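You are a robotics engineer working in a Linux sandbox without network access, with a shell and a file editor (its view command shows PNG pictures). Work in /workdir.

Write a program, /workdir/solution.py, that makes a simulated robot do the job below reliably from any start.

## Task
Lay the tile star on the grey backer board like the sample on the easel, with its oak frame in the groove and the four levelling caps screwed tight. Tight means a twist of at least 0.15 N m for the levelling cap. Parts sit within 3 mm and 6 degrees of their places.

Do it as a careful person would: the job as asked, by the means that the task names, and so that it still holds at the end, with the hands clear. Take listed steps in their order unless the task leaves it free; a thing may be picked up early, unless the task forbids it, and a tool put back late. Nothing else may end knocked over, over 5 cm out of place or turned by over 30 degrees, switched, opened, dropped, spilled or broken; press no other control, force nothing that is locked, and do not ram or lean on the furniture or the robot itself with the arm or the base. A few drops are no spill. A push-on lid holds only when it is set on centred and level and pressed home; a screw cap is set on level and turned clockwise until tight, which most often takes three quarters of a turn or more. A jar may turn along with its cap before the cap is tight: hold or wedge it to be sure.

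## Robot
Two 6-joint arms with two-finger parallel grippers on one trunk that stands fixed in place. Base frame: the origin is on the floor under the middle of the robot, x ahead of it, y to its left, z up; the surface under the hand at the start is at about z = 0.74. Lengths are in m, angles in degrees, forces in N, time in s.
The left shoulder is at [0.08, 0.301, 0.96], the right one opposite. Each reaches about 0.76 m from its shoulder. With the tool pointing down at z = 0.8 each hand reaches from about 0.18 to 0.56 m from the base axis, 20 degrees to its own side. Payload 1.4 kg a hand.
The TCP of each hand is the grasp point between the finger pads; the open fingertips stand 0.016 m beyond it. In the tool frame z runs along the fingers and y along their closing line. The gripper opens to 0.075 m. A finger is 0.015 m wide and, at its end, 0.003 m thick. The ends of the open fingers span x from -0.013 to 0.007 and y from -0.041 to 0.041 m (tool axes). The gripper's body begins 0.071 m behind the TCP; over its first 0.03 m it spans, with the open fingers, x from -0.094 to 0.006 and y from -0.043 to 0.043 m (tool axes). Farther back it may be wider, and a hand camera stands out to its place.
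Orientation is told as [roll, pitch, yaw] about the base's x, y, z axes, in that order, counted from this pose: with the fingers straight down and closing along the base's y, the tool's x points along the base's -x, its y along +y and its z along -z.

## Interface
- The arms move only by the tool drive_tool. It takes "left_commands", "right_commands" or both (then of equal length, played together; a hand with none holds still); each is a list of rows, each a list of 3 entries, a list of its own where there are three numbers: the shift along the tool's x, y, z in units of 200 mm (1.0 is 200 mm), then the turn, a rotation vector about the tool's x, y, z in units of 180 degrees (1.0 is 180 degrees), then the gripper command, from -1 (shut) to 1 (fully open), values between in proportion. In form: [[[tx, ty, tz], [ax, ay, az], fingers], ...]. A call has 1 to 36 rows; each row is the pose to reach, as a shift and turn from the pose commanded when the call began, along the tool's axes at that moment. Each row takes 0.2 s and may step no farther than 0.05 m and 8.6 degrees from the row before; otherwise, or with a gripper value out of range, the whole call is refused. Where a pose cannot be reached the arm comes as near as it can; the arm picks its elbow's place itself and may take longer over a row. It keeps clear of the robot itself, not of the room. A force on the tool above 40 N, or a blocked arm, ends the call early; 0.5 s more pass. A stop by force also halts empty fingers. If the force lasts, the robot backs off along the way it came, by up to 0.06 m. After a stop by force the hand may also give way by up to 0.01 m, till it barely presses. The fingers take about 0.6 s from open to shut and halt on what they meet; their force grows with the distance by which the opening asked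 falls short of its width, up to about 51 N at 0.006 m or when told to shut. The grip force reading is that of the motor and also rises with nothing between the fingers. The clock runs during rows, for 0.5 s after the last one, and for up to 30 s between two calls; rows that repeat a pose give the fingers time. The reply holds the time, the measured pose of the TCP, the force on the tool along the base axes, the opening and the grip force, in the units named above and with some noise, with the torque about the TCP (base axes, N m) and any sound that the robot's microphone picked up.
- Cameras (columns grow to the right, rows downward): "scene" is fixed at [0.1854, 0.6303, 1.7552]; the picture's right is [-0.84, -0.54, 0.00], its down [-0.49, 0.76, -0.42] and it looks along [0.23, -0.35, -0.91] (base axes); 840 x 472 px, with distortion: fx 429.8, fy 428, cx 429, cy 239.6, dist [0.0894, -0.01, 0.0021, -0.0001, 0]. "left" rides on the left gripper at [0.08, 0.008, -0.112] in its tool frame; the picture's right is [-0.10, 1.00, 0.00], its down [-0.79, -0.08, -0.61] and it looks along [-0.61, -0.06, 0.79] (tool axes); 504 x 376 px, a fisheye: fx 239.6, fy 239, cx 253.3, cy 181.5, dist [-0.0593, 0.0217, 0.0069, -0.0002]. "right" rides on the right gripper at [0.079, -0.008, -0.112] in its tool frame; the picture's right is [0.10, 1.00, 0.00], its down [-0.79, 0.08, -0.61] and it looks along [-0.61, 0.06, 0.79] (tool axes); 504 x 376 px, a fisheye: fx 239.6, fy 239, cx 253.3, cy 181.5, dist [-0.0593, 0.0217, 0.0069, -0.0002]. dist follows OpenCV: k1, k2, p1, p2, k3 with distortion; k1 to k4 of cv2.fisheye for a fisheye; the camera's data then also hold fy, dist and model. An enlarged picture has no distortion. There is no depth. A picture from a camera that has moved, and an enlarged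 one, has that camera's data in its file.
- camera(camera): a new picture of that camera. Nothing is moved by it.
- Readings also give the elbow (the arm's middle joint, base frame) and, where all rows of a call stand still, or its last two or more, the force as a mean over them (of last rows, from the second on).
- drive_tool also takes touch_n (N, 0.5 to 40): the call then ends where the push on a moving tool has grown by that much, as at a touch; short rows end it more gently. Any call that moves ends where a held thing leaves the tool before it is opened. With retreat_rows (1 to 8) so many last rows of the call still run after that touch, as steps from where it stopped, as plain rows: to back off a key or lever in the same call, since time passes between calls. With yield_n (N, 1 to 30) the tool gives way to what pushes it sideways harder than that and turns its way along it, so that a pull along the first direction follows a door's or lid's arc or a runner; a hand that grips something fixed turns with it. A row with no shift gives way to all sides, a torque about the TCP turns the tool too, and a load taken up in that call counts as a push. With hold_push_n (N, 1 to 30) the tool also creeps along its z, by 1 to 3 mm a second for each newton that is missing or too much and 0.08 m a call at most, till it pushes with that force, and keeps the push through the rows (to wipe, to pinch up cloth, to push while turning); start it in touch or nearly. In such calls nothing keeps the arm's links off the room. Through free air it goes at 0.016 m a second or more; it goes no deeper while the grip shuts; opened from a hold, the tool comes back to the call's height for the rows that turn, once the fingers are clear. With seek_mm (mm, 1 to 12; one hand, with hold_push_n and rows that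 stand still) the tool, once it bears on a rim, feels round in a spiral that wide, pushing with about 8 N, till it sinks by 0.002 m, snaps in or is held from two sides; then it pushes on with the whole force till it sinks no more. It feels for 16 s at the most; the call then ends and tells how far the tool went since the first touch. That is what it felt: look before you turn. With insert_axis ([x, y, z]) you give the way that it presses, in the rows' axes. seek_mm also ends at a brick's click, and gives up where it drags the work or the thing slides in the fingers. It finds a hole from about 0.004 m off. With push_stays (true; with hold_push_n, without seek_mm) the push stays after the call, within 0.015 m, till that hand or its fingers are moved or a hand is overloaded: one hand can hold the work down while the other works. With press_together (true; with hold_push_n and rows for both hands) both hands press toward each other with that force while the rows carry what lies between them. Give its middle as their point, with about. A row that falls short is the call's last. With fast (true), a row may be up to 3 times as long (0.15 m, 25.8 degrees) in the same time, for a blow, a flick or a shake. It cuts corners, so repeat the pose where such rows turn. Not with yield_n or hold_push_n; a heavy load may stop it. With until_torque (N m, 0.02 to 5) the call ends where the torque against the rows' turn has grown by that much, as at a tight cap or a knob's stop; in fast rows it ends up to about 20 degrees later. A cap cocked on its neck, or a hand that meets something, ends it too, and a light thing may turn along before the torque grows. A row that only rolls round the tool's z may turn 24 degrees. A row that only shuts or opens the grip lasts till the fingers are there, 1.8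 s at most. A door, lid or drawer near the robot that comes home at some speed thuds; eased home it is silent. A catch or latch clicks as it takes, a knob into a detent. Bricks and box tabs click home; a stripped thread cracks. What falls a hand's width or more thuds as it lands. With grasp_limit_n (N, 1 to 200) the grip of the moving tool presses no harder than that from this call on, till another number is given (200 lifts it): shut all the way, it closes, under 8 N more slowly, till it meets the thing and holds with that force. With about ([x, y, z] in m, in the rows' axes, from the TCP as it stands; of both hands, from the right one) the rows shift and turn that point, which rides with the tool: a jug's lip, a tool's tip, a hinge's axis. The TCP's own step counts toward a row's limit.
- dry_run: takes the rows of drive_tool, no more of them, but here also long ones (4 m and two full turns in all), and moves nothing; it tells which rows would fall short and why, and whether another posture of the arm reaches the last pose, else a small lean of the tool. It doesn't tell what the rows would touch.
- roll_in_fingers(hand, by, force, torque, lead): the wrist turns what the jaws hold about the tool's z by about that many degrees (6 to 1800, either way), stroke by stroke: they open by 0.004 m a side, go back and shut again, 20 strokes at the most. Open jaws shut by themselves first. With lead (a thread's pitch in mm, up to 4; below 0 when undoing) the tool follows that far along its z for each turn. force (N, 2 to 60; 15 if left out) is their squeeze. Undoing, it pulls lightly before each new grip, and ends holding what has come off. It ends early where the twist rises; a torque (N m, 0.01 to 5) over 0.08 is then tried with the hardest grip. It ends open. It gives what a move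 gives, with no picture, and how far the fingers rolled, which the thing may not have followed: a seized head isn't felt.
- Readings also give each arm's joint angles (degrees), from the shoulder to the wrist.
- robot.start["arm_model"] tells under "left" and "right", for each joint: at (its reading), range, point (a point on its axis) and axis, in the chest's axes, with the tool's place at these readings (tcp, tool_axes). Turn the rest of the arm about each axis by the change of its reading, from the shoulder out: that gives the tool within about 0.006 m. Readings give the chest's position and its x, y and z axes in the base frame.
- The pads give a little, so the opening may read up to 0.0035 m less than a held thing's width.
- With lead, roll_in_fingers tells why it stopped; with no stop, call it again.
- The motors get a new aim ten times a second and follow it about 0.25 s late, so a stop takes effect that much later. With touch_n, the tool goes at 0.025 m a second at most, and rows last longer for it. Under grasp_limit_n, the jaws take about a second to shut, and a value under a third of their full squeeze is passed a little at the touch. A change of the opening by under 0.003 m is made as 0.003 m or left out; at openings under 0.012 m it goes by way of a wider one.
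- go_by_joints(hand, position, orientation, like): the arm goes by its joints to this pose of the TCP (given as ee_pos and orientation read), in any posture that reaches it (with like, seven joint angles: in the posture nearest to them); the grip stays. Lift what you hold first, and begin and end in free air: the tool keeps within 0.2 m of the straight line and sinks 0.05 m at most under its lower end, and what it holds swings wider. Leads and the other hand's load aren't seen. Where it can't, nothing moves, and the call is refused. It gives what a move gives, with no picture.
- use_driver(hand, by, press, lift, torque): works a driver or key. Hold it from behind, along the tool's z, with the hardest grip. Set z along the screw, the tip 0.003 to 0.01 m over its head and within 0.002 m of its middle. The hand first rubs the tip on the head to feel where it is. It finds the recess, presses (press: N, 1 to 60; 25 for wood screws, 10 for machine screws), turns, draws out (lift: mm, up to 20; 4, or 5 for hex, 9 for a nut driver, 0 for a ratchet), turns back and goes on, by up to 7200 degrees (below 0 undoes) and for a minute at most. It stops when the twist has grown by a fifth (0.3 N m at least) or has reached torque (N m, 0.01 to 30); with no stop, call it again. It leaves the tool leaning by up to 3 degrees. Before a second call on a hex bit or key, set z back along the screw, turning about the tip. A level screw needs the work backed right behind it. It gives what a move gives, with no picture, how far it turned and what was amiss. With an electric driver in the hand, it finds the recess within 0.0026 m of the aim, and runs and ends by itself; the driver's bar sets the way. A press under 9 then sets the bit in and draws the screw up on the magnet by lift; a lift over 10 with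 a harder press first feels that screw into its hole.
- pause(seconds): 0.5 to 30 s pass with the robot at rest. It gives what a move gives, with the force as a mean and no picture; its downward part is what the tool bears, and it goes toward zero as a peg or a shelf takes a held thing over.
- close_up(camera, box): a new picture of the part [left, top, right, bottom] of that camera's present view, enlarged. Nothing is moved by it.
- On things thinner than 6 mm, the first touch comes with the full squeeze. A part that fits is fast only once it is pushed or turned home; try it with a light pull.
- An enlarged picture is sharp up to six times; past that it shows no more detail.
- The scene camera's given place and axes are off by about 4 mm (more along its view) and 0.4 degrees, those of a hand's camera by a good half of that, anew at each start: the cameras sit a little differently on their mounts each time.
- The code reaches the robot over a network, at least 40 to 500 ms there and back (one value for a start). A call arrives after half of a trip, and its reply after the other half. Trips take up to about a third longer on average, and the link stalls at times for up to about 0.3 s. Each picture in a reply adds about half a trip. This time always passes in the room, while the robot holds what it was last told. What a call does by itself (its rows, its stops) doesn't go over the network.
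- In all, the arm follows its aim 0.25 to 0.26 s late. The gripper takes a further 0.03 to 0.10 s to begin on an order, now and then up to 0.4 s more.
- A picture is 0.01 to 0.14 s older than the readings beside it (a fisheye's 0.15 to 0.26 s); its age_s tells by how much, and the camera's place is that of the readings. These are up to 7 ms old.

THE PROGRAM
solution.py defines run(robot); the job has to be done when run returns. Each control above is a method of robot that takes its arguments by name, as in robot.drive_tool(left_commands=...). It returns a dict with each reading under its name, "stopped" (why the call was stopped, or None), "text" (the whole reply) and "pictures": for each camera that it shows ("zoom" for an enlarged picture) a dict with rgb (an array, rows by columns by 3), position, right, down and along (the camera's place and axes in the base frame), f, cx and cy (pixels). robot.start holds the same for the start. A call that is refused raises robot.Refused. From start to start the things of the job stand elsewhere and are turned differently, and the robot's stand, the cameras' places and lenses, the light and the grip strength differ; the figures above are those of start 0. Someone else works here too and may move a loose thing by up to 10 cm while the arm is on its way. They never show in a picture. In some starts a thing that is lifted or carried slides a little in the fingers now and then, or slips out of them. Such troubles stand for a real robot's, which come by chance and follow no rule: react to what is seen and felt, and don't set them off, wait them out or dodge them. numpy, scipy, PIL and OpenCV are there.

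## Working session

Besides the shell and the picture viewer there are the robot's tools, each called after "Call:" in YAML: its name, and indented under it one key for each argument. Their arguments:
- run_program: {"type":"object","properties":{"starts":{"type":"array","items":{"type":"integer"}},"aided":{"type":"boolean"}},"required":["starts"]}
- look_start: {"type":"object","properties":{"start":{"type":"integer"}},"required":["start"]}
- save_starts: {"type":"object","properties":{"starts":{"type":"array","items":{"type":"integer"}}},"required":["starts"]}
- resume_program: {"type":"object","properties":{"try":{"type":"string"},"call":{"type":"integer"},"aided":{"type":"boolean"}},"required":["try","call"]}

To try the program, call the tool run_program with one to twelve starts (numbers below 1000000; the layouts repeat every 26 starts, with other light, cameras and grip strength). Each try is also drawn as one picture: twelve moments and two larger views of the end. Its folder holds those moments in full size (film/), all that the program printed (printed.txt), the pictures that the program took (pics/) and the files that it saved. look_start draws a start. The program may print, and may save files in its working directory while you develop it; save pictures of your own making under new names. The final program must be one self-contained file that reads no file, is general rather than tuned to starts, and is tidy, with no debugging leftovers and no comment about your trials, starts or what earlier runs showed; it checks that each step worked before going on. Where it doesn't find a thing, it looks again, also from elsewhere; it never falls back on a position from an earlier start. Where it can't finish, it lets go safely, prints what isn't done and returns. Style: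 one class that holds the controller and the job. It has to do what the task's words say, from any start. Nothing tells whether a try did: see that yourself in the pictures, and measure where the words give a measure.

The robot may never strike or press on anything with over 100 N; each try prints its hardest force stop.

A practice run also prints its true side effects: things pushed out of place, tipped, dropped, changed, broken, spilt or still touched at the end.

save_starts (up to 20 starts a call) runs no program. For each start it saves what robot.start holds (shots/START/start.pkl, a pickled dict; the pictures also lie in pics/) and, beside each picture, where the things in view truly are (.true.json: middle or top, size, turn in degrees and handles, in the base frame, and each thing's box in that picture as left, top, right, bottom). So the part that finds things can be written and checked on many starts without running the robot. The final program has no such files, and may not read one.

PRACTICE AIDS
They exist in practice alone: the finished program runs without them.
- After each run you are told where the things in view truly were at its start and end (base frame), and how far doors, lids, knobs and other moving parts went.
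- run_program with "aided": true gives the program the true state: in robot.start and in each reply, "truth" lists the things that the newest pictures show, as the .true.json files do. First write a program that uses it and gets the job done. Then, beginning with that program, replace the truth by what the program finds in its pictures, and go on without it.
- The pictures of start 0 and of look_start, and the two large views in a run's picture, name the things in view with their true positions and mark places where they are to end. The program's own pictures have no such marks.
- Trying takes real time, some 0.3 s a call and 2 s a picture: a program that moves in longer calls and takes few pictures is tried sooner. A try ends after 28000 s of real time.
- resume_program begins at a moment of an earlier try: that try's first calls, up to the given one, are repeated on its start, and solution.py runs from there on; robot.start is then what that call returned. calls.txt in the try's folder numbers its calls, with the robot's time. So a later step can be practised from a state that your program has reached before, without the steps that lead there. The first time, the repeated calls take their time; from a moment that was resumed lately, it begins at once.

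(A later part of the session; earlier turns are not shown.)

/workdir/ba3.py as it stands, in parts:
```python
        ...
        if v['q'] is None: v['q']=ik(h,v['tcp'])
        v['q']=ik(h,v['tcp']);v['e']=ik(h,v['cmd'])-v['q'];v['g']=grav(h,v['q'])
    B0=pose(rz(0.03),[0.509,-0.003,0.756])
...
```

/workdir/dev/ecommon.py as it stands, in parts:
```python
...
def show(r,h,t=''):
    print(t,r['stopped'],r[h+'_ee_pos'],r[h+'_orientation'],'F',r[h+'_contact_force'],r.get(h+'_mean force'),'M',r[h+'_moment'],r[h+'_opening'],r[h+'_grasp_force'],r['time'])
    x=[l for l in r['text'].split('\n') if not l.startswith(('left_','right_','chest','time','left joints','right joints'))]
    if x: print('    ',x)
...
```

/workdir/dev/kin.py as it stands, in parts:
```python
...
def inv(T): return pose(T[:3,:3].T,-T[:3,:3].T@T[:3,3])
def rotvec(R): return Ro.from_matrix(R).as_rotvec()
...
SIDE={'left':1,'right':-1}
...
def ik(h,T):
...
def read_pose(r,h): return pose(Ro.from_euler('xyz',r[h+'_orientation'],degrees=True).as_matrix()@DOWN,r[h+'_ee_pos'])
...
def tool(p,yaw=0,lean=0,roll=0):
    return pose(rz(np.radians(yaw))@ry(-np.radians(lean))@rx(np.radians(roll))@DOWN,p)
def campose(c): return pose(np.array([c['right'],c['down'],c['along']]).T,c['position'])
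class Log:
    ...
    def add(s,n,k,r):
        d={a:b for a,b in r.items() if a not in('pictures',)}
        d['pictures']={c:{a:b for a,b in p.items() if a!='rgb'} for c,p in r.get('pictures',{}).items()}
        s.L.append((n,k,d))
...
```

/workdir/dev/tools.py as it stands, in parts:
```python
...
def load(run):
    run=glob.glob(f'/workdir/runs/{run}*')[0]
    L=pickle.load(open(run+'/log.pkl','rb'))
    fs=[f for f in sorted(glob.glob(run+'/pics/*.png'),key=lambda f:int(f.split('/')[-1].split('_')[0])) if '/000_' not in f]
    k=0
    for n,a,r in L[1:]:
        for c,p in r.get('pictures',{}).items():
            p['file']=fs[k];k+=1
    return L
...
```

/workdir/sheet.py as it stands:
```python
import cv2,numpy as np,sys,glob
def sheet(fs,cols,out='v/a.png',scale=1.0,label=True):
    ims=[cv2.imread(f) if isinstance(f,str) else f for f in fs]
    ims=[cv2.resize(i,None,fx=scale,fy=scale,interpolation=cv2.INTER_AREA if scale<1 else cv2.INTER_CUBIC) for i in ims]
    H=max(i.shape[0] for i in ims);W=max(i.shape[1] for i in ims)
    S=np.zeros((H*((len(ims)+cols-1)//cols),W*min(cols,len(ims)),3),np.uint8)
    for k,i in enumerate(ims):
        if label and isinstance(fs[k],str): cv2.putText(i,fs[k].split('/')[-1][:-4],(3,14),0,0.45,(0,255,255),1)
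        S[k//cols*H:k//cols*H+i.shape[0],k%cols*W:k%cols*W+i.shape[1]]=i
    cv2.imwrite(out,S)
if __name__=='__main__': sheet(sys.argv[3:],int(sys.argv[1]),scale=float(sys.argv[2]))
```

View /workdir/v/a.png

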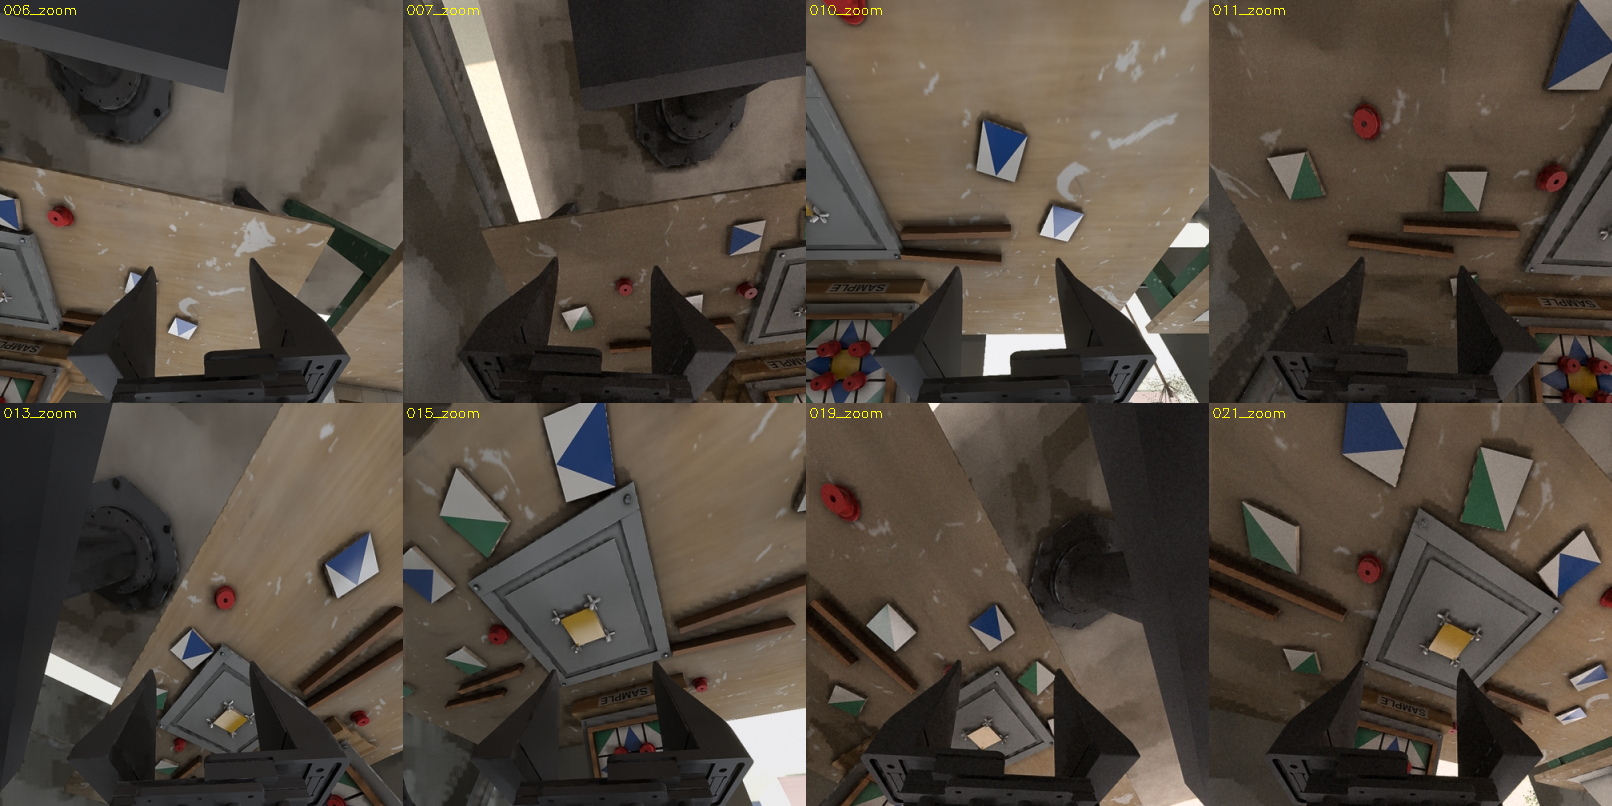

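```bash
cd /workdir && cat > q1.py <<'E'
from dev.tools import *
zs=set()
for s in range(26):
    for f in glob.glob(f'shots/{s}/pics/*.true.json'):
        for t in json.load(open(f))['things']: zs.add((t['name'][:5],t['foot_top_z'][0],t['foot_top_z'][1],t['tilt']))
print(zs)
L=load('005')
last={};
for h in SIDE:
    E=[];M=[];r=None
    for n,a,rep in L:
        if h+'_ee_pos' in rep: r=rep
        if n=='note' and a.get('h')==h and 'cmd' in a:
            E.append(np.r_[(a['cmd'][:3,3]-read_pose(r,h)[:3,3])*1e3,np.degrees(ik(h,a['cmd'])-ik(h,read_pose(r,h)))])
        if n=='close_up' and a['camera']==h:
            m=inv(read_pose(r,h))@campose(rep['pictures']['zoom']);M.append(np.r_[m[:3,3]*1e3,np.degrees(rotvec(m[:3,:3]))])
    print(h);print(np.array(E).round(1)[::2]);print(np.std(M,0))
print(L[-1][2].keys(), [x for x in L if x[0]=='close_up'][0][2])
E
OMP_NUM_THREADS=1 python3 q1.py
```

```text
{('level', 0.74, 0.762, 0), ('oak f', 0.74, 0.764, 0), ('blue ', 0.74, 0.75, 0), ('green', 0.74, 0.75, 0)}
left
[[-0.8 -1.8  0.4 -0.  -0.3  0.2  0.1 -0.4  0. ]
 [-1.3  1.  -3.9  0.1  0.3  0.2 -0.2 -0.3 -0.3]
 [-0.6 -1.1 -1.7 -0.2  0.8 -1.2  0.9  0.2  0.3]
 [ 0.  -0.5 -0.7 -0.1  0.3 -0.4  0.2  0.2 -0.2]
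 [-0.3 -0.6 -1.4 -0.2  0.4 -0.5  0.4  0.4 -0.1]
 [-0.4  0.2  2.2  0.2 -0.4  0.3 -0.2 -0.4  0.4]
 [ 0.9 -1.9  1.7 -0.1  0.8 -2.   1.1 -0.2 -0. ]
 [-0.1  0.8  4.   0.  -1.1  1.4 -0.9  0.2  0.1]
 [ 3.3 -0.2  2.1  0.1  0.8 -2.   0.9  0.2 -0.1]
 [ 2.3  0.1 -3.7  0.1  1.  -1.   0.2  0.1 -0.2]
 [ 0.5  0.6  2.3  0.1 -0.1 -0.4  0.5  0.1  0.1]
 [-0.5 -0.6  3.5  0.  -0.7  0.4 -0.2 -0.3 -0. ]
 [ 0.9 -0.2  4.5 -0.  -0.3 -0.6  0.5  0.1 -0.1]]
[0.4157 0.6133 0.329  0.0973 0.054  0.0537]
right
[[-0.2  1.4  0.3  0.2 -0.4  0.3 -0.1 -0.  -0.3]
 [-1.8 -0.5 -3.1  0.2  0.1  0.6 -0.4 -0.4 -0.3]
 [ 1.  -0.1  1.7 -0.1 -0.2 -0.  -0.1  0.1 -0.1]
 [ 0.   0.4  2.6  0.  -0.6  0.7 -0.9  0.  -0.3]
 [-0.8  2.   3.3  0.3 -0.6  0.3 -0.3 -0.2 -0.4]
 [ 0.   1.1  2.6  0.1 -0.4  0.1 -0.1  0.1  0.1]
 [-0.1 -0.6 -1.7 -0.2  0.4 -0.2  0.2  0.3  0. ]
 [-0.9 -0.6 -1.8  0.1 -0.4  1.3 -0.7 -0.1  0.1]
 [-2.5  0.8  4.   0.2 -0.6  0.1  0.5  0.1 -0.1]
 [-1.  -1.6  1.4 -0.1 -0.5  0.5  0.1 -0.1 -0.3]
 [-0.1  0.9  5.3  0.1 -0.8  0.3 -0.1  0.   0. ]
 [ 1.7 -1.6 -3.7 -0.3  0.5 -0.1 -0.2  0.2  0.3]
 [ 1.  -0.7  4.2 -0.2 -0.3 -0.5  0.5  0.2  0.3]]
[0.5319 0.6701 0.4241 0.1438 0.0301 0.0743]
dict_keys([]) {'stopped': None, 'text': '1.46 times; it has an f, cx and cy of its own', '1.46 times; it has an f, cx and cy of its own': '', 'pictures': {'zoom': {'position': array([0.4098, 0.1588, 0.8772]), 'right': array([0.7029, 0.7051, 0.0939]), 'down': array([ 0.1637, -0.2888,  0.9433]), 'along': array([ 0.6922, -0.6477, -0.3183]), 'f': 350.0, 'cx': 254.0, 'cy': 346.3, 'age_s': 0.215, 'file': '/workdir/runs/005_start9/pics/006_zoom.png'}}}
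```

```bash
cd /workdir && sed -e "s/v\['q'\]=ik(h,v\['tcp'\]);v\['e'\]/v['e']/" ba3.py > ba4.py && OMP_NUM_THREADS=1 python3 ba4.py | cut -c1-260; echo; OMP_NUM_THREADS=1 python3 ba3.py | cut -c1-260; python3 sheet.py 2 1.6 runs/008_start13/pics/010_zoom.png runs/008_start13/pics/021_zoom.png
```

```text
left 16 (0, 0, 0, 0) rms [0.1  0.07 0.11 0.72 0.58 0.41] off [-0.97  0.43  0.04  2.87  1.24 -2.57] mount [-0.3  -0.18  0.01] [ 3.3  1.2 -3. ] B [-7.8  8.4 -0.9] [0. 0. 0. 0. 0. 0.] [0. 0. 0. 0. 0. 0.]
left 16 (0, 0, 1, 0) rms [0.08 0.08 0.09 0.38 0.4  0.35] off [-0.99  0.81 -0.43  2.97  1.23 -2.62] mount [-0.29 -0.18  0.01] [ 3.7  1.3 -4.2] B [-7.2  8.  -0.7] [-0. -0. -0.  0. -0. -0.] [-0.14 -0.02 -0.01 -0.05 -0.06 -0.03]
left 16 (1, 0, 1, 0) rms [0.07 0.05 0.09 0.38 0.41 0.33] off [-1.    0.02 -0.66  3.07  1.24 -2.63] mount [-0.32 -0.16  0.01] [ 3.6  1.3 -3.1] B [-7.9  8.4  0. ] [-0.    0.04  0.08  0.25  0.4  -0.04] [-0.13 -0.02  0.   -0.04 -0.06 -0.03]
right 17 (0, 0, 0, 0) rms [0.11 0.07 0.13 0.74 0.9  0.47] off [-1.79  0.39  0.03  4.35  0.18  1.25] mount [-0.11  0.   -0.02] [-0.1  1.   0.9] B [-2.3  2.4 -0.1] [0. 0. 0. 0. 0. 0.] [0. 0. 0. 0. 0. 0.]
right 17 (0, 0, 1, 0) rms [0.09 0.07 0.05 0.53 0.54 0.35] off [-1.75  0.81 -0.51  4.36  0.12  1.3 ] mount [-0.12  0.   -0.02] [-0.2  0.9 -0.5] B [-1.5  2.9 -0.1] [ 0. -0. -0.  0. -0.  0.] [-0.15 -0.03  0.12 -0.02 -0.06 -0.05]
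right 17 (1, 0, 1, 0) rms [0.06 0.04 0.05 0.51 0.51 0.3 ] off [-1.76 -0.29  0.46  4.56  0.12  1.32] mount [-0.11  0.   -0.02] [-0.3  0.9  0.7] B [-2.   2.5  1.4] [ 0.    0.07 -0.2   0.54  0.45  0.09] [-0.14 -0.04  0.11 -0.01 -0.05 -0.04]

left 16 (0, 0, 0, 0) rms [0.11 0.07 0.14 0.76 0.62 0.45] off [-0.94  0.34  0.24  2.72  1.25 -2.59] mount [-0.29 -0.2   0.02] [ 4.   1.2 -2.6] B [-8.5  8.9 -1.6] [0. 0. 0. 0. 0. 0.] [0. 0. 0. 0. 0. 0.]
left 16 (0, 0, 1, 0) rms [0.11 0.08 0.11 0.53 0.49 0.38] off [-0.9   0.66 -0.23  2.83  1.17 -2.74] mount [-0.3  -0.18  0.02] [ 4.6  1.2 -3.1] B [-7.7  8.3 -1.7] [-0.  0.  0.  0.  0. -0.] [-0.11 -0.03 -0.01 -0.08  0.01 -0.06]
left 16 (1, 0, 1, 0) rms [0.09 0.05 0.11 0.49 0.49 0.33] off [-0.93 -0.54 -0.29  3.01  1.21 -2.73] mount [-0.32 -0.16  0.02] [ 4.4  1.2 -1.9] B [-8.8  9.1 -0.3] [0.   0.06 0.06 0.28 0.5  0.33] [-0.09 -0.03  0.01 -0.06  0.01 -0.06]
right 17 (0, 0, 0, 0) rms [0.11 0.07 0.15 0.9  0.92 0.46] off [-1.78  0.28  0.18  4.33  0.22  1.26] mount [-0.09 -0.   -0.02] [-0.1  0.9  0.7] B [-3.   2.   0.2] [0. 0. 0. 0. 0. 0.] [0. 0. 0. 0. 0. 0.]
right 17 (0, 0, 1, 0) rms [0.1  0.09 0.1  0.67 0.65 0.34] off [-1.75  0.78 -0.42  4.35  0.18  1.35] mount [-0.09  0.01 -0.02] [ 0.   0.7 -0.5] B [-1.7  2.7  0.1] [ 0. -0.  0. -0. -0.  0.] [-0.15 -0.04  0.01 -0.07 -0.02 -0.07]
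right 17 (1, 0, 1, 0) rms [0.07 0.07 0.1  0.66 0.63 0.33] off [-1.76  0.12  0.4   4.43  0.18  1.36] mount [-0.1   0.02 -0.02] [0.1 0.7 0.5] B [-1.9  2.6  0.8] [-0.    0.04 -0.18  0.55  0.6   0.24] [-0.14 -0.05  0.01 -0.04 -0.01 -0.06]
```

View /workdir/v/a.png

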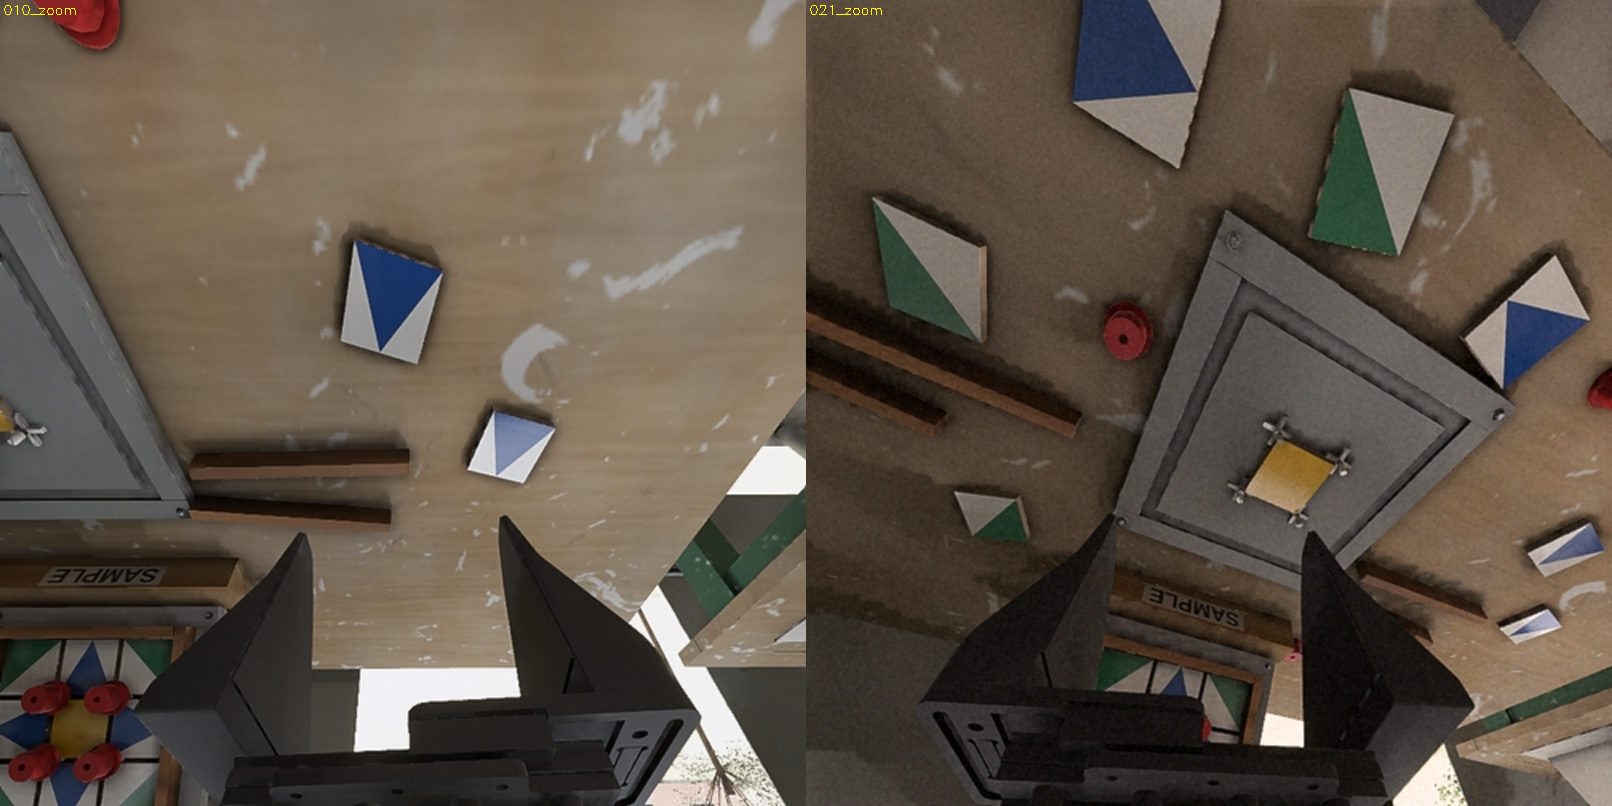

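```bash
cd /workdir && mkdir -p src
cat > src/a_head.py <<'E'
"""Lay the tile star on the backer board, frame it and screw on the levelling caps.

Lengths are in metres and angles in radians. Poses are 4 x 4 matrices in the base frame.
A part's own frame has its origin under its middle; the board's lies on top of its bed.
"""
from itertools import product
from types import SimpleNamespace

import cv2
import numpy as np
from scipy.spatial.transform import Rotation

MM = 0.001
DEG = np.pi / 180
UP = np.array([0.0, 0.0, 1.0])

# The arms and their cameras.
SIDE = {"left": 1, "right": -1}
DOWN = np.diag([-1.0, 1.0, -1.0])
UPPER_ARM = 0.264
FOREARM = np.array([0.245, 0.0, 0.06])
WRIST = 0.074
HAND = np.array([-0.044, 0.0, -0.1663])
JOINT_LOW = np.array([-148, -88, 2, -88, -88, -118]) * DEG
JOINT_HIGH = np.array([148, 118, 175, 88, 88, 118]) * DEG
OPEN = 75 * MM
WIDE_VIEW = [100, 0, 405, 250]
NEAR_VIEW = [130, 20, 375, 265]

# The board and the parts.
BED_HEIGHT = 16 * MM
PITCH = 61 * MM
SIZE = {
    "blue": np.array([56, 56, 10]) * MM,
    "green": np.array([56, 56, 10]) * MM,
    "strip": np.array([191, 12, 24]) * MM,
    "cap": np.array([33, 33, 22]) * MM,
}


def rx(angle):
    c, s = np.cos(angle), np.sin(angle)
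    return np.array([[1, 0, 0], [0, c, -s], [0, s, c]])


def ry(angle):
    c, s = np.cos(angle), np.sin(angle)
    return np.array([[c, 0, s], [0, 1, 0], [-s, 0, c]])


def rz(angle):
    c, s = np.cos(angle), np.sin(angle)
    return np.array([[c, -s, 0], [s, c, 0], [0, 0, 1]])


def pose(turn=np.eye(3), place=(0, 0, 0)):
    result = np.eye(4)
    result[:3, :3], result[:3, 3] = turn, place
    return result


def shift(x=0.0, y=0.0, z=0.0):
    return pose(place=(x, y, z))


def inverse(frame):
    return pose(frame[:3, :3].T, -frame[:3, :3].T @ frame[:3, 3])


def apply(frame, points):
    return np.asarray(points) @ frame[:3, :3].T + frame[:3, 3]


def yaw_of(frame):
    return np.arctan2(frame[1, 0], frame[0, 0])


def from_twist(twist):
    """The pose of a rotation vector and a shift."""
    return pose(cv2.Rodrigues(np.asarray(twist[:3], float))[0], twist[3:])


def to_twist(frame):
    return np.r_[Rotation.from_matrix(frame[:3, :3]).as_rotvec(), frame[:3, 3]]


def unit(vectors):
    return vectors / (np.linalg.norm(vectors, axis=-1, keepdims=True) + 1e-12)


def arm_chain(hand, q):
    """The joints' points and axes, and the tool's pose, at the joint angles q."""
    base = np.array([0.06, 0.3 * SIDE[hand], 0.96])
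    swing = rz(q[0])
    shoulder = base + swing[:, 0] * 0.02
    elbow = shoulder + swing @ ry(q[1])[:, 2] * UPPER_ARM
    wrist = elbow + swing @ ry(q[1] + q[2] - np.pi / 2) @ FOREARM
    pitched = swing @ ry(q[1] + q[2] + q[3] - np.pi)
    centre = wrist - pitched[:, 2] * WRIST
    spun = pitched @ rx(q[4]) @ rz(q[5])
    points = np.array([base, shoulder, elbow, wrist, centre, centre])
    axes = np.array([UP, swing[:, 1], swing[:, 1], swing[:, 1], pitched[:, 0], spun[:, 2]])
    return points, axes, pose(spun @ DOWN, centre + spun @ HAND)


def arm_joints(hand, tool):
    """The joint angles for a tool pose; beyond reach, those of the stretched arm. Also the reach to spare."""
    spun = tool[:3, :3] @ DOWN
    centre = tool[:3, 3] - spun @ HAND - [0.06, 0.3 * SIDE[hand], 0.96]
    swing = np.arctan2(centre[1], centre[0])
    spun = rz(-swing) @ spun
    roll, pitch = -np.arcsin(np.clip(spun[1, 2], -1, 1)), np.arctan2(spun[0, 2], spun[2, 2])
    rest = rx(-roll) @ ry(-pitch) @ spun
    out = np.hypot(centre[0], centre[1]) - 0.02 + WRIST * np.sin(pitch)
    up = centre[2] + WRIST * np.cos(pitch)
    fore, span = np.hypot(FOREARM[0], FOREARM[2]), np.hypot(out, up)
    bend = np.arccos(np.clip((span**2 - UPPER_ARM**2 - fore**2) / (2 * UPPER_ARM * fore), -1, 1))
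    lift = np.arctan2(out, up) - np.arctan2(fore * np.sin(bend), UPPER_ARM + fore * np.cos(bend))
    elbow = bend + np.arctan2(FOREARM[2], FOREARM[0])
    q = [swing, lift, elbow, pitch + np.pi - lift - elbow, roll, np.arctan2(rest[1, 0], rest[0, 0])]
    return np.array(q), UPPER_ARM + fore - span


def outline(lines, spacing):
    """Points along edges. A line is (start, end, normal, normal), with the normals of its two faces."""
    rows = []
    for start, end, first, second in lines:
        start, end = np.array(start) * MM, np.array(end) * MM
        count = max(1, round(np.linalg.norm(end - start) / spacing))
        for part in (np.arange(count) + 0.5) / count:
            rows.append([start + (end - start) * part, unit(end - start), first, second])
    return np.array(rows, float)


def rectangle(x, y, z, foot=False):
    """The edges of a level rectangle with the half sides x and y (mm): a box's top, or its foot."""
    corners = [(x, -y, z), (x, y, z), (-x, y, z), (-x, -y, z)]
    normals = [rz(k * np.pi / 2)[:, 0] for k in range(4)]
    return [(corners[k], corners[(k + 1) % 4], normals[k], normals[k] if foot else UP) for k in range(4)]


def circle(radius, z, count, foot=False):
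    lines = []
    for angle in np.arange(count) * 2 * np.pi / count:
        out, along = rz(angle)[:, 0], rz(angle)[:, 1]
        point = out * radius + UP * z
        lines.append((point - along, point + along, out, out if foot else UP))
    return lines


EDGES = {
    "board": outline(
        rectangle(28, 28, 10) * 2 + rectangle(90, 90, 0) + rectangle(103, 103, 0) + rectangle(125.5, 125.5, 0),
        10 * MM),
    "blue": outline(rectangle(28, 28, 10) + [((-28, s, 10), (28, 0, 10), UP, UP) for s in (-28, 28)], 5 * MM),
    "green": outline(rectangle(28, 28, 10) + [((-28, 28, 10), (28, -28, 10), UP, UP)], 5 * MM),
    "strip": outline(rectangle(95.5, 6, 24) + rectangle(95.5, 6, 0, foot=True), 6 * MM),
    "cap": outline(circle(13, 22, 28) + circle(3.25, 22, 10) + circle(16.5, 0, 28, foot=True), 4 * MM),
}
E
cat > t1.py <<'E'
from dev.tools import *
import sys
ims=[]
for s in (13,1,22):
    L=load(f'008_start{s}/'[:-1]) if s!=1 else None
    if L is None: continue
    P=[r['pictures']['zoom'] for n,a,r in L if n=='close_up']
    for p in P[:2]: ims.append(cv2.imread(p['file']))
sheet(ims,2,scale=0.9)
E
python3 t1.py
```

```text
(no output)
```

View /workdir/v/a.png

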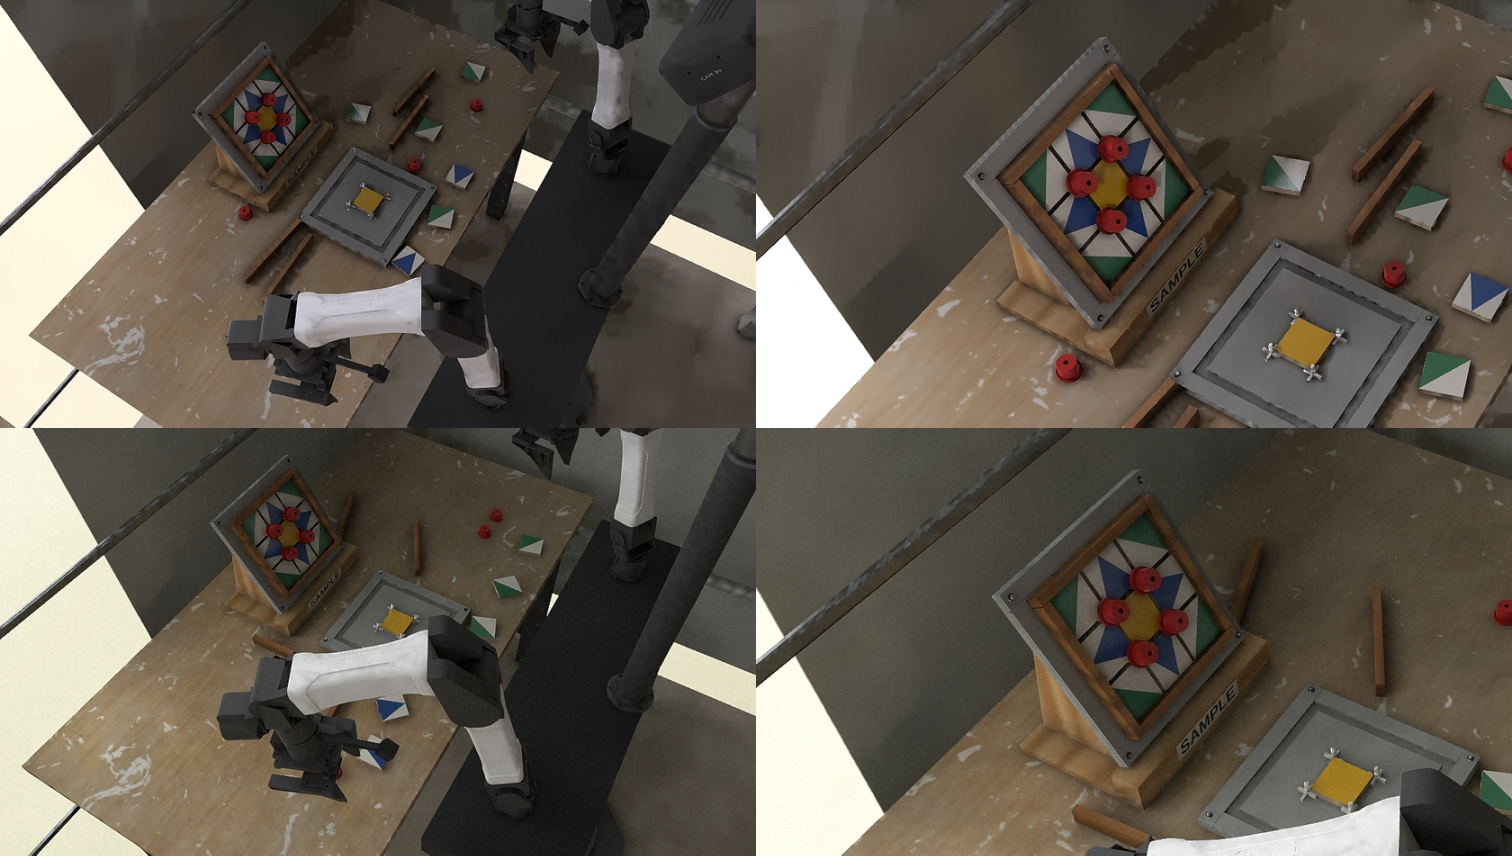

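```bash
cd /workdir && cat > src/b_shapes.py <<'E'


def block(frame, low, high):
    """A solid box between two corners given in a frame, as (pose of its middle, half sides)."""
    low, high = np.array(low, float), np.array(high, float)
    return frame @ shift(*(low + high) / 2), (high - low) / 2


def part_block(kind, frame):
    size = SIZE[kind]
    return block(frame, size * [-0.5, -0.5, 0], size * [0.5, 0.5, 1])


def hidden(points, eye, blocks):
    """Which points lie behind one of the blocks, seen from the eye."""
    result = np.zeros(len(points), bool)
    for frame, half in blocks:
        into = inverse(frame)
        start = apply(into, points)
        ray = apply(into, eye) - start + 1e-9
        first, second = (-half - start) / ray, (half - start) / ray
        enter, leave = np.minimum(first, second).max(1), np.maximum(first, second).min(1)
        result |= (leave > np.maximum(enter, 0.02)) & (enter < 1)
    return result


def finger_hulls(opening):
    """The corners of the convex pieces that make up the fingers, in the tool's frame."""
    levels = np.array([(16, -5, 3.5), (-12, -30, 9), (-35, -50, 17), (-62, -94, 34), (-75, -94, 34)]) * MM
    hulls = []
    for side, k in product((1, -1), range(len(levels) - 1)):
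        hulls.append([(x, side * (opening / 2 + y), z) for z, back, thick in levels[k:k + 2]
                      for x in (7 * MM, back) for y in (0, thick)])
    return np.array(hulls)


def gravity_torques(points, axes, tool):
    """A rough measure of the load on each joint, in N m."""
    centres = np.array([(points[1] + points[2]) / 2, (points[2] + points[3]) / 2, (points[3] + points[4]) / 2,
                        points[4], apply(tool, [-0.04, 0, -0.09])])
    weights = -9.81 * np.array([1.5, 1.0, 0.45, 0.4, 0.6])
    arms = centres[None] - points[:, None]
    moments = (arms[..., 1] * axes[:, :1] - arms[..., 0] * axes[:, 1:2]) * weights
    return (moments * (np.arange(1, 6) >= np.arange(6)[:, None])).sum(1)


# What calibration finds for each arm: joint offsets, the camera mount's twist, sag under load and base joint play.
OFFSET, MOUNT, SAG, PLAY = slice(0, 6), slice(6, 12), slice(12, 18), 18
ERROR_USUAL = np.r_[np.zeros(12), np.array([0, 0.05, 0, 0.4, 0.45, 0.1]) * DEG, 0.14 * DEG]
ERROR_SPREAD = np.r_[np.array([2, 1.5, 1.5, 4, 3, 3]) * DEG, [0.3 * DEG] * 3, [3 * MM] * 3,
                     np.array([0.01, 0.08, 0.15, 0.3, 0.3, 0.2]) * DEG, 0.05 * DEG]


class TileStar:
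    """Sees, plans and moves, and with that lays the tile star."""

    def __init__(self, robot):
        self.robot = robot
        self.arms = {}
        for hand in SIDE:
            tool = self.tool_reading(robot.start, hand)
            self.arms[hand] = SimpleNamespace(
                mount=inverse(tool) @ self.camera_reading(robot.start["pictures"][hand]),
                error=ERROR_USUAL.copy(), usual=ERROR_USUAL.copy(), spread=ERROR_SPREAD.copy(),
                q=arm_joints(hand, tool)[0], aim=None, play=0.0, opening=OPEN, grip=1.0, held=None)
        self.sightings = []
        self.board = None
        self.easel = None
        self.parts = []
E
cat > src/c_see.py <<'E'

    # ---- Readings and calibration ----

    @staticmethod
    def tool_reading(reply, hand):
        turn = Rotation.from_euler("xyz", reply[hand + "_orientation"], degrees=True).as_matrix()
        return pose(turn @ DOWN, reply[hand + "_ee_pos"])

    @staticmethod
    def camera_reading(picture):
        axes = np.array([picture["right"], picture["down"], picture["along"]]).T
        return pose(Rotation.from_matrix(axes).as_matrix(), picture["position"])

    def joint_errors(self, hand, q, play):
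        """How far the joints truly lie from their readings q."""
        error = self.arms[hand].error
        result = error[OFFSET] + error[SAG] * gravity_torques(*arm_chain(hand, q))
        result[0] -= error[PLAY] * play
        return result

    def true_chain(self, hand, q, play):
        return arm_chain(hand, q + self.joint_errors(hand, q, play))

    def true_tool(self, hand):
        arm = self.arms[hand]
        return self.true_chain(hand, arm.q, arm.play)[2]

    def true_mount(self, hand):
        arm = self.arms[hand]
        return from_twist(arm.error[MOUNT]) @ arm.mount

    def camera_of(self, view):
        return self.true_chain(view.hand, view.q, view.play)[2] @ self.true_mount(view.hand)

    @property
    def table(self):
        return self.board[2, 3] - BED_HEIGHT

    def add_sighting(self, view, found, of_board):
        """Keep a fit for calibration: of the board its whole pose, of a loose part its height and tilt."""
        rows = list(range(6)) if of_board else [0, 1, 5]
        information = found.information + np.diag(np.r_[[0.3] * 3, [0.05] * 3] ** -2)
        noise = np.linalg.inv(information) + np.diag(np.r_[[0.08 * DEG] * 3, [0.4 * MM] * 3] ** 2)
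        whiten = np.zeros((len(rows), 6))
        whiten[:, rows] = np.linalg.cholesky(np.linalg.inv(noise[np.ix_(rows, rows)])).T
        self.sightings.append(SimpleNamespace(
            hand=view.hand, q=view.q, play=view.play, of_board=of_board, whiten=whiten,
            seen=inverse(self.camera_of(view)) @ found.pose,
            load=gravity_torques(*arm_chain(view.hand, view.q))))

    def calibrate(self, rounds=3):
        """Fit both arms' errors and the board's pose to all sightings."""
        arms = list(self.arms.values())
        count = len(ERROR_USUAL)
        for _ in range(rounds):
            firmness = np.r_[np.concatenate([arm.spread for arm in arms]), 1, 1, 0.05, 1] ** -2
            normal = np.diag(firmness)
            pull = firmness * np.r_[np.concatenate([arm.error - arm.usual for arm in arms]), np.zeros(4)]
            for sighting in self.sightings:
                points, axes, tool = self.true_chain(sighting.hand, sighting.q, sighting.play)
                seen = tool @ self.true_mount(sighting.hand) @ sighting.seen
                place = seen[:3, 3]
                due = self.board if sighting.of_board else pose(rz(yaw_of(seen)), [*place[:2], self.table])
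                axes, points = np.r_[axes, tool[:3, :3].T], np.r_[points, [tool[:3, 3]] * 3]
                turns = np.c_[axes, np.cross(axes, place - points)]
                slides = np.c_[np.zeros((3, 3)), tool[:3, :3].T]
                effect = np.zeros((2 * count + 4, 6))
                first = count * list(SIDE).index(sighting.hand)
                effect[first:first + count] = np.r_[
                    turns, slides, turns[:6] * sighting.load[:, None], -sighting.play * turns[:1]]
                effect[-4:] = -np.eye(6)[[3, 4, 5, 2]]
                effect = sighting.whiten @ np.c_[effect[:, :3] @ seen[:3, :3], effect[:, 3:] @ seen[:3, :3]].T
                miss = sighting.whiten @ to_twist(inverse(due) @ seen)
                sighting.miss = np.sqrt(np.mean(miss**2))
                weight = 1 / (1 + (sighting.miss / 2) ** 2)
                normal += weight * effect.T @ effect
                pull += weight * effect.T @ miss
            step = -np.linalg.solve(normal, pull)
            for k, arm in enumerate(arms):
                arm.error += step[k * count:(k + 1) * count]
            self.board = pose(rz(yaw_of(self.board) + step[-1]), self.board[:3, 3] + step[-4:-1])

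    # ---- Pictures ----

    def look(self, hand, box=WIDE_VIEW):
        """Take an undistorted picture with a hand's camera, and mask the gripper in it."""
        picture = self.robot.close_up(camera=hand, box=box)["pictures"]["zoom"]
        arm = self.arms[hand]
        self.note_joints(hand, arm_joints(hand, self.camera_reading(picture) @ inverse(arm.mount))[0])
        rgb = cv2.GaussianBlur(picture["rgb"].astype(np.float32), (0, 0), 0.7)
        view = SimpleNamespace(hand=hand, rgb=rgb * (100 / max(np.median(rgb[:len(rgb) * 2 // 3]), 30)),
                               f=picture["f"], centre=np.array([picture["cx"], picture["cy"]]),
                               q=arm.q, play=arm.play, free=np.ones(rgb.shape[:2], np.uint8))
        body = np.array(list(product((-0.094, 0.006), (-0.046, 0.046), (-0.067, -0.08))))
        for hull in [*finger_hulls(arm.opening), body]:
            corners = self.project(view, apply(inverse(self.true_mount(hand)), hull))
            cv2.fillConvexPoly(view.free, cv2.convexHull(np.clip(corners, -9000, 9000).astype(np.int32)), 0)
        view.free = cv2.erode(view.free, np.ones((11, 11), np.uint8), borderValue=0)
        return view

    def note_joints(self, hand, q):
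        """Take in new joint readings, and follow the play in the base joint."""
        arm = self.arms[hand]
        arm.play = float(np.clip(arm.play + (q[0] - arm.q[0]) / max(arm.error[PLAY], 0.02 * DEG), -1, 1))
        arm.q = q

    @staticmethod
    def project(view, points):
        """Pixels of points given in the camera's frame."""
        return points[..., :2] / np.maximum(points[..., 2:], 0.004) * view.f + view.centre

    def in_sight(self, view, points, blocks=()):
        """Which points of the room show in a view."""
        camera = self.camera_of(view)
        local = apply(inverse(camera), points)
        column, row = np.clip(self.project(view, local), 0, np.array(view.free.shape[::-1]) - 1).astype(int).T
        return (view.free[row, column] > 0) & (local[:, 2] > 0.03) & ~hidden(points, camera[:3, 3], blocks)

    def fit(self, view, edges, guess, spread, blocks=(), reach=4 * MM):
        """Lay a thing's edges on those of the picture, starting from a guess of its pose.

        The spread says how far each turn and shift may be off, and reach how far to seek each edge.
        The score is near 1 where all edges in sight were found.
        """
        camera = self.camera_of(view)
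        eye = apply(inverse(guess), camera[:3, 3]) - edges[:, 0]
        facing = np.einsum("nfk,nk->nf", edges[:, 2:], unit(eye)).max(1) > 0.1
        shown = facing & self.in_sight(view, apply(guess, edges[:, 0]), blocks)
        result = SimpleNamespace(pose=guess, score=0.0, share=shown.sum() / max(facing.sum(), 1),
                                 information=np.zeros((6, 6)))
        if shown.sum() < 10:
            return result
        points, tangents = edges[shown, 0], edges[shown, 1]
        firmness = np.diag(np.asarray(spread, float) ** -2)
        twist = np.zeros(6)
        width = max(reach * view.f / np.median(np.linalg.norm(eye[shown], axis=1)) / 2, 1.0)
        for width in (width, max(width / 2, 1.0), max(width / 5, 0.8)):
            frame = inverse(camera) @ guess @ from_twist(twist)
            local = apply(frame, points)
            pixels = self.project(view, local)
            along = unit(self.project(view, apply(frame, points + tangents * MM)) - pixels)
            across = along[:, ::-1] * [1, -1]
            offsets, strength = self.edge_peaks(view, pixels, along, across, 2.5 * width + 1)
            slope = np.c_[across, -(across * local[:, :2]).sum(1) / local[:, 2]] * view.f / local[:, 2:]
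            slope = slope @ frame[:3, :3]
            effect = np.c_[np.cross(points, slope), slope]
            step = np.zeros(6)
            for blur in np.geomspace(width, max(width / 2.5, 0.6), 8):
                belief = strength**2 * np.exp(-0.5 * ((offsets - (effect @ step)[:, None]) / blur) ** 2)
                total = belief.sum(1) + 1e-9
                weight = total / (total + 0.08) / (0.6 + 0.5 * blur) ** 2
                information = effect.T * weight @ effect
                due = (belief * offsets).sum(1) / total
                step = np.linalg.solve(information + firmness, effect.T @ (weight * due) - firmness @ twist)
            twist = to_twist(from_twist(twist) @ from_twist(step))
        result.pose, result.information = guess @ from_twist(twist), information
        result.score = (strength * np.exp(-0.5 * (offsets - (effect @ step)[:, None]) ** 2)).max(1).mean()
        return result

    @staticmethod
    def edge_peaks(view, pixels, along, across, reach):
        """The places and strengths (0 to 1) of the picture's edges on short lines across the given pixels."""
        steps = np.arange(-np.ceil(reach) - 1, np.ceil(reach) + 1.1, 0.5)
        lines = pixels[:, None] + across[:, None] * steps[:, None]
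        colours = sum(cv2.remap(view.rgb, (lines + along[:, None] * k).astype(np.float32), None, cv2.INTER_LINEAR,
                                borderMode=cv2.BORDER_REPLICATE) for k in range(-3, 4)) / 7
        change = np.linalg.norm(colours[:, 2:] - colours[:, :-2], axis=2)
        before, here, after = change[:, :-2], change[:, 1:-1], change[:, 2:]
        peak = (here > before) & (here >= after)
        offsets = steps[2:-2] + 0.25 * (after - before) / np.maximum(2 * here - before - after, 1e-6) * peak
        return offsets, peak * here**2 / (here**2 + 5.0**2)

    def plan_view(self, view, z, centre, half, cell=2 * MM):
        """The picture as seen from straight above on the level z: colours, where they hold, and each cell's place."""
        steps = np.arange(-half, half, cell)
        places = np.dstack([*np.meshgrid(centre[0] + steps, centre[1] + steps), np.full((len(steps),) * 2, z)])
        local = apply(inverse(self.camera_of(view)), places)
        pixels = self.project(view, local).astype(np.float32)
        valid = (cv2.remap(view.free, pixels, None, cv2.INTER_NEAREST) > 0) & (local[..., 2] > 0.03)
        return SimpleNamespace(rgb=cv2.remap(view.rgb, pixels, None, cv2.INTER_LINEAR), valid=valid,
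                               places=places, cell=cell)

    @staticmethod
    def peaks(scores, apart, floor, count):
        """The cells of the highest peaks of a map."""
        size = 2 * int(apart) + 1
        tops = cv2.dilate(scores.astype(np.float32), np.ones((size, size), np.uint8))
        rows, columns = np.nonzero((scores.astype(np.float32) >= tops) & (scores > floor))
        cells = []
        for k in np.argsort(-scores[rows, columns]):
            if len(cells) < count and all(np.hypot(rows[k] - r, columns[k] - c) > apart for r, c in cells):
                cells.append((rows[k], columns[k]))
        return cells

    def match_squares(self, plan, edges, floor, count, blur=1.0):
        """Likely poses, on the plan's level, of an outline that looks the same after a quarter turn."""
        rgb = cv2.GaussianBlur(plan.rgb, (0, 0), 0.7)
        dx, dy = (cv2.Sobel(rgb, -1, *order) / 8 for order in ((1, 0), (0, 1)))
        valid = cv2.erode(plan.valid.astype(np.float32), np.ones((3, 3), np.uint8))
        margin = int(np.abs(edges[:, 0, :2]).max() * 1.5 / plan.cell) + 1
        changes = [np.linalg.norm(dx * np.sin(a) - dy * np.cos(a), axis=2) for a in np.arange(18) * 10 * DEG]
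        layers = []
        for k in range(18):
            change = np.maximum(changes[k] - 1.5 * changes[k - 9], 0)
            layers.append(np.pad(cv2.GaussianBlur(change / (change + 4) * valid, (0, 0), blur), margin))
        valid = np.pad(valid, margin)
        size = len(rgb)
        yaws = np.arange(-45, 45, 5) * DEG
        scores = []
        for yaw in yaws:
            total, seen = np.zeros((2, size, size), np.float32)
            for point, tangent in edges[:, :2] @ rz(yaw).T:
                column, row = np.round(point[:2] / plan.cell).astype(int) + margin
                window = np.s_[row:row + size, column:column + size]
                total += layers[round(np.arctan2(tangent[1], tangent[0]) / (10 * DEG)) % 18][window]
                seen += valid[window]
            scores.append(total / np.maximum(seen, 0.8 * len(edges)))
        best, turn = np.max(scores, 0), np.argmax(scores, 0)
        return [pose(rz(yaws[turn[cell]]), plan.places[cell])
                for cell in self.peaks(best, 0.02 / plan.cell, floor, count)]

    def spot_board(self, view, table):
        """Seek the board in a view whose camera may be some degrees off. Gives the best fit."""
        ahead = apply(self.camera_of(view), [0, 0, 0.2])
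        spread = [3 * DEG] * 3 + [20 * MM] * 3
        fits = [SimpleNamespace(score=0.0, share=0.0)]
        for rise in (-0.02, -0.007, 0.007, 0.02):
            plan = self.plan_view(view, table + BED_HEIGHT + rise, ahead, 0.3, 3 * MM)
            for guess in self.match_squares(plan, EDGES["board"][::2], 0.05, 2, blur=1.3):
                for reach in (12 * MM, 5 * MM):
                    found = self.fit(view, EDGES["board"], guess, spread, reach=reach)
                    guess = found.pose
                fits.append(found)
        return max(fits, key=lambda found: found.score * min(found.share, 0.6))
E
cat > dev/off.py <<'E'
# offline helpers: build the class from src and feed it logged pictures
import sys,glob,os,pickle,json,time
sys.path.insert(0,'/workdir')
from sheet import sheet
_src=''.join(open(f).read() for f in sorted(glob.glob('/workdir/src/[a-y]_*.py')))
open('/workdir/dev/built.py','w').write(_src)
from dev.built import *
np.set_printoptions(precision=4,suppress=True,linewidth=200)
def load(run):
    run=(glob.glob(f'/workdir/runs/{run}') or sorted(glob.glob(f'/workdir/runs/{run}*')))[0]
    L=pickle.load(open(run+'/log.pkl','rb'))
    fs=[f for f in sorted(glob.glob(run+'/pics/*.png'),key=lambda f:int(f.split('/')[-1].split('_')[0])) if '/000_' not in f]
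    k=0
    for n,a,r in L[1:]:
        for c,p in r.get('pictures',{}).items():
            p['file']=fs[k];k+=1
    return L
class Fake:
    def __init__(s,L): s.start=L[0][2];s.next=None
    def close_up(s,**k):
        p=dict(s.next);p['rgb']=cv2.imread(p['file'])[:,:,::-1].copy();return {'pictures':{'zoom':p}}
def views(run):
    L=load(run);rb=Fake(L);J=TileStar(rb);V=[]
    for n,a,r in L[1:]:
        for h in SIDE:
            if h+'_ee_pos' in r: J.note_joints(h,arm_joints(h,J.tool_reading(r,h))[0]);J.arms[h].opening=r[h+'_opening']
        if n=='close_up' and a['camera'] in SIDE:
            rb.next=r['pictures']['zoom'];v=J.look(a['camera']);v.file=rb.next['file'];V.append(v)
    return J,V
def truth(s):
    T={}
    for f in glob.glob(f'/workdir/shots/{s%26}/pics/*.true.json'):
        for t in json.load(open(f))['things']: T[tuple(t['centre'])]=t
    return [({'b':'blue','g':'green','o':'strip','l':'cap'}[t['name'][0]],np.array(t['centre']),t['yaw']) for t in T.values()]
def draw(J,v,items,mask=True):
    im=np.clip(v.rgb*1.15,0,255).astype(np.uint8)[:,:,::-1].copy()
    if mask: im[cv2.morphologyEx(v.free,cv2.MORPH_GRADIENT,np.ones((2,2),np.uint8))>0]=(255,128,0)
    for E,T,txt in items:
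        X=apply(inverse(J.camera_of(v))@T,E[:,0]);u=J.project(v,X)
        for p in u[X[:,2]>.02]: cv2.circle(im,tuple(np.round(np.clip(p,-999,999)*8).astype(int).tolist()),8,(0,255,255),-1,cv2.LINE_AA,3)
        cv2.putText(im,txt,tuple(np.clip(u.mean(0),5,470).astype(int).tolist()),0,0.5,(255,0,255),1)
    return im
E
cat > t2.py <<'E'
from dev.off import *
ims=[]
for s in (1,2,4,5,6,10,13,14,17,21,22,24):
    J,V=views(f'008_start{s}');o=[]
    for v in (V[5],V[7],V[2],V[3]):
        t=time.time();f=J.spot_board(v,0.74)
        o.append(f'{f.score:.2f}/{f.share:.2f} '+(f'{f.pose[:3,3].round(3)} {yaw_of(f.pose)/DEG:.0f}' if f.score else ''))
        if len(o)<3: ims.append(draw(J,v,[(EDGES['board'],f.pose,f'{f.score:.2f}')]))
    print(s,' | '.join(o),round(time.time()-t,1))
sheet(ims,6,scale=0.6)
E
OMP_NUM_THREADS=1 python3 t2.py
```

```text
1 0.89/0.91 [0.511 0.007 0.749] -6 | 0.96/0.89 [0.522 0.023 0.756] -2 | 0.25/0.93 [0.566 0.301 0.736] 3 | 0.27/0.83 [ 0.62  -0.23   0.774] 15 1.1
2 0.87/0.88 [ 0.467 -0.103  0.76 ] 1 | 0.95/0.97 [ 0.464 -0.084  0.747] -1 | 0.23/0.87 [0.553 0.169 0.757] 7 | 0.96/0.52 [ 0.472 -0.088  0.747] -1 1.1
4 0.83/0.80 [ 0.564 -0.088  0.744] -1 | 0.95/0.94 [ 0.558 -0.106  0.745] 1 | 0.23/0.77 [0.431 0.295 0.733] 4 | 0.96/0.75 [ 0.544 -0.095  0.736] 1 2.1
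5 0.92/0.92 [ 0.549 -0.008  0.724] 1 | 0.96/0.92 [ 0.559 -0.043  0.745] -1 | 0.27/0.81 [0.669 0.271 0.739] 2 | 0.95/0.59 [ 0.562 -0.038  0.749] -1 1.3
6 0.95/0.86 [0.566 0.009 0.749] 2 | 0.96/0.87 [0.566 0.007 0.748] -3 | 0.34/0.81 [0.656 0.226 0.718] 9 | 0.39/0.91 [ 0.589 -0.224  0.745] -3 1.2
10 0.89/0.92 [ 0.512 -0.029  0.744] -0 | 0.97/0.90 [ 0.523 -0.014  0.76 ] -1 | 0.26/0.81 [0.631 0.261 0.766] 3 | 0.97/0.44 [ 0.54  -0.031  0.773] -1 1.3
13 0.94/0.95 [0.507 0.019 0.743] -1 | 0.97/0.90 [0.519 0.017 0.75 ] -2 | 0.33/0.86 [0.456 0.244 0.763] 2 | 0.42/0.71 [ 0.44  -0.231  0.779] -4 1.1
14 0.86/0.84 [ 0.526 -0.09   0.749] 1 | 0.94/0.98 [ 0.515 -0.091  0.749] 0 | 0.26/0.82 [0.648 0.187 0.755] 4 | 0.95/0.67 [ 0.512 -0.092  0.745] 0 1.6
17 0.91/0.86 [0.568 0.004 0.753] -1 | 0.90/0.87 [0.556 0.005 0.746] -0 | 0.48/0.54 [0.565 0.019 0.754] 1 | 0.30/0.93 [ 0.53 -0.23  0.77] 0 1.7
21 0.82/0.91 [ 0.46  -0.091  0.751] -0 | 0.94/0.98 [ 0.47  -0.085  0.754] -0 | 0.27/0.86 [0.577 0.157 0.75 ] 3 | 0.96/0.52 [ 0.472 -0.093  0.749] -0 1.8
22 0.89/0.95 [0.458 0.01  0.755] -3 | 0.96/0.95 [0.467 0.002 0.746] -4 | 0.33/0.88 [0.577 0.306 0.763] 3 | 0.30/0.83 [ 0.648 -0.159  0.716] 26 1.5
24 0.91/0.90 [0.521 0.003 0.752] 1 | 0.95/0.90 [0.508 0.006 0.749] 2 | 0.35/0.95 [0.559 0.229 0.741] -2 | 0.37/0.96 [ 0.528 -0.202  0.726] -0 1.7
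```

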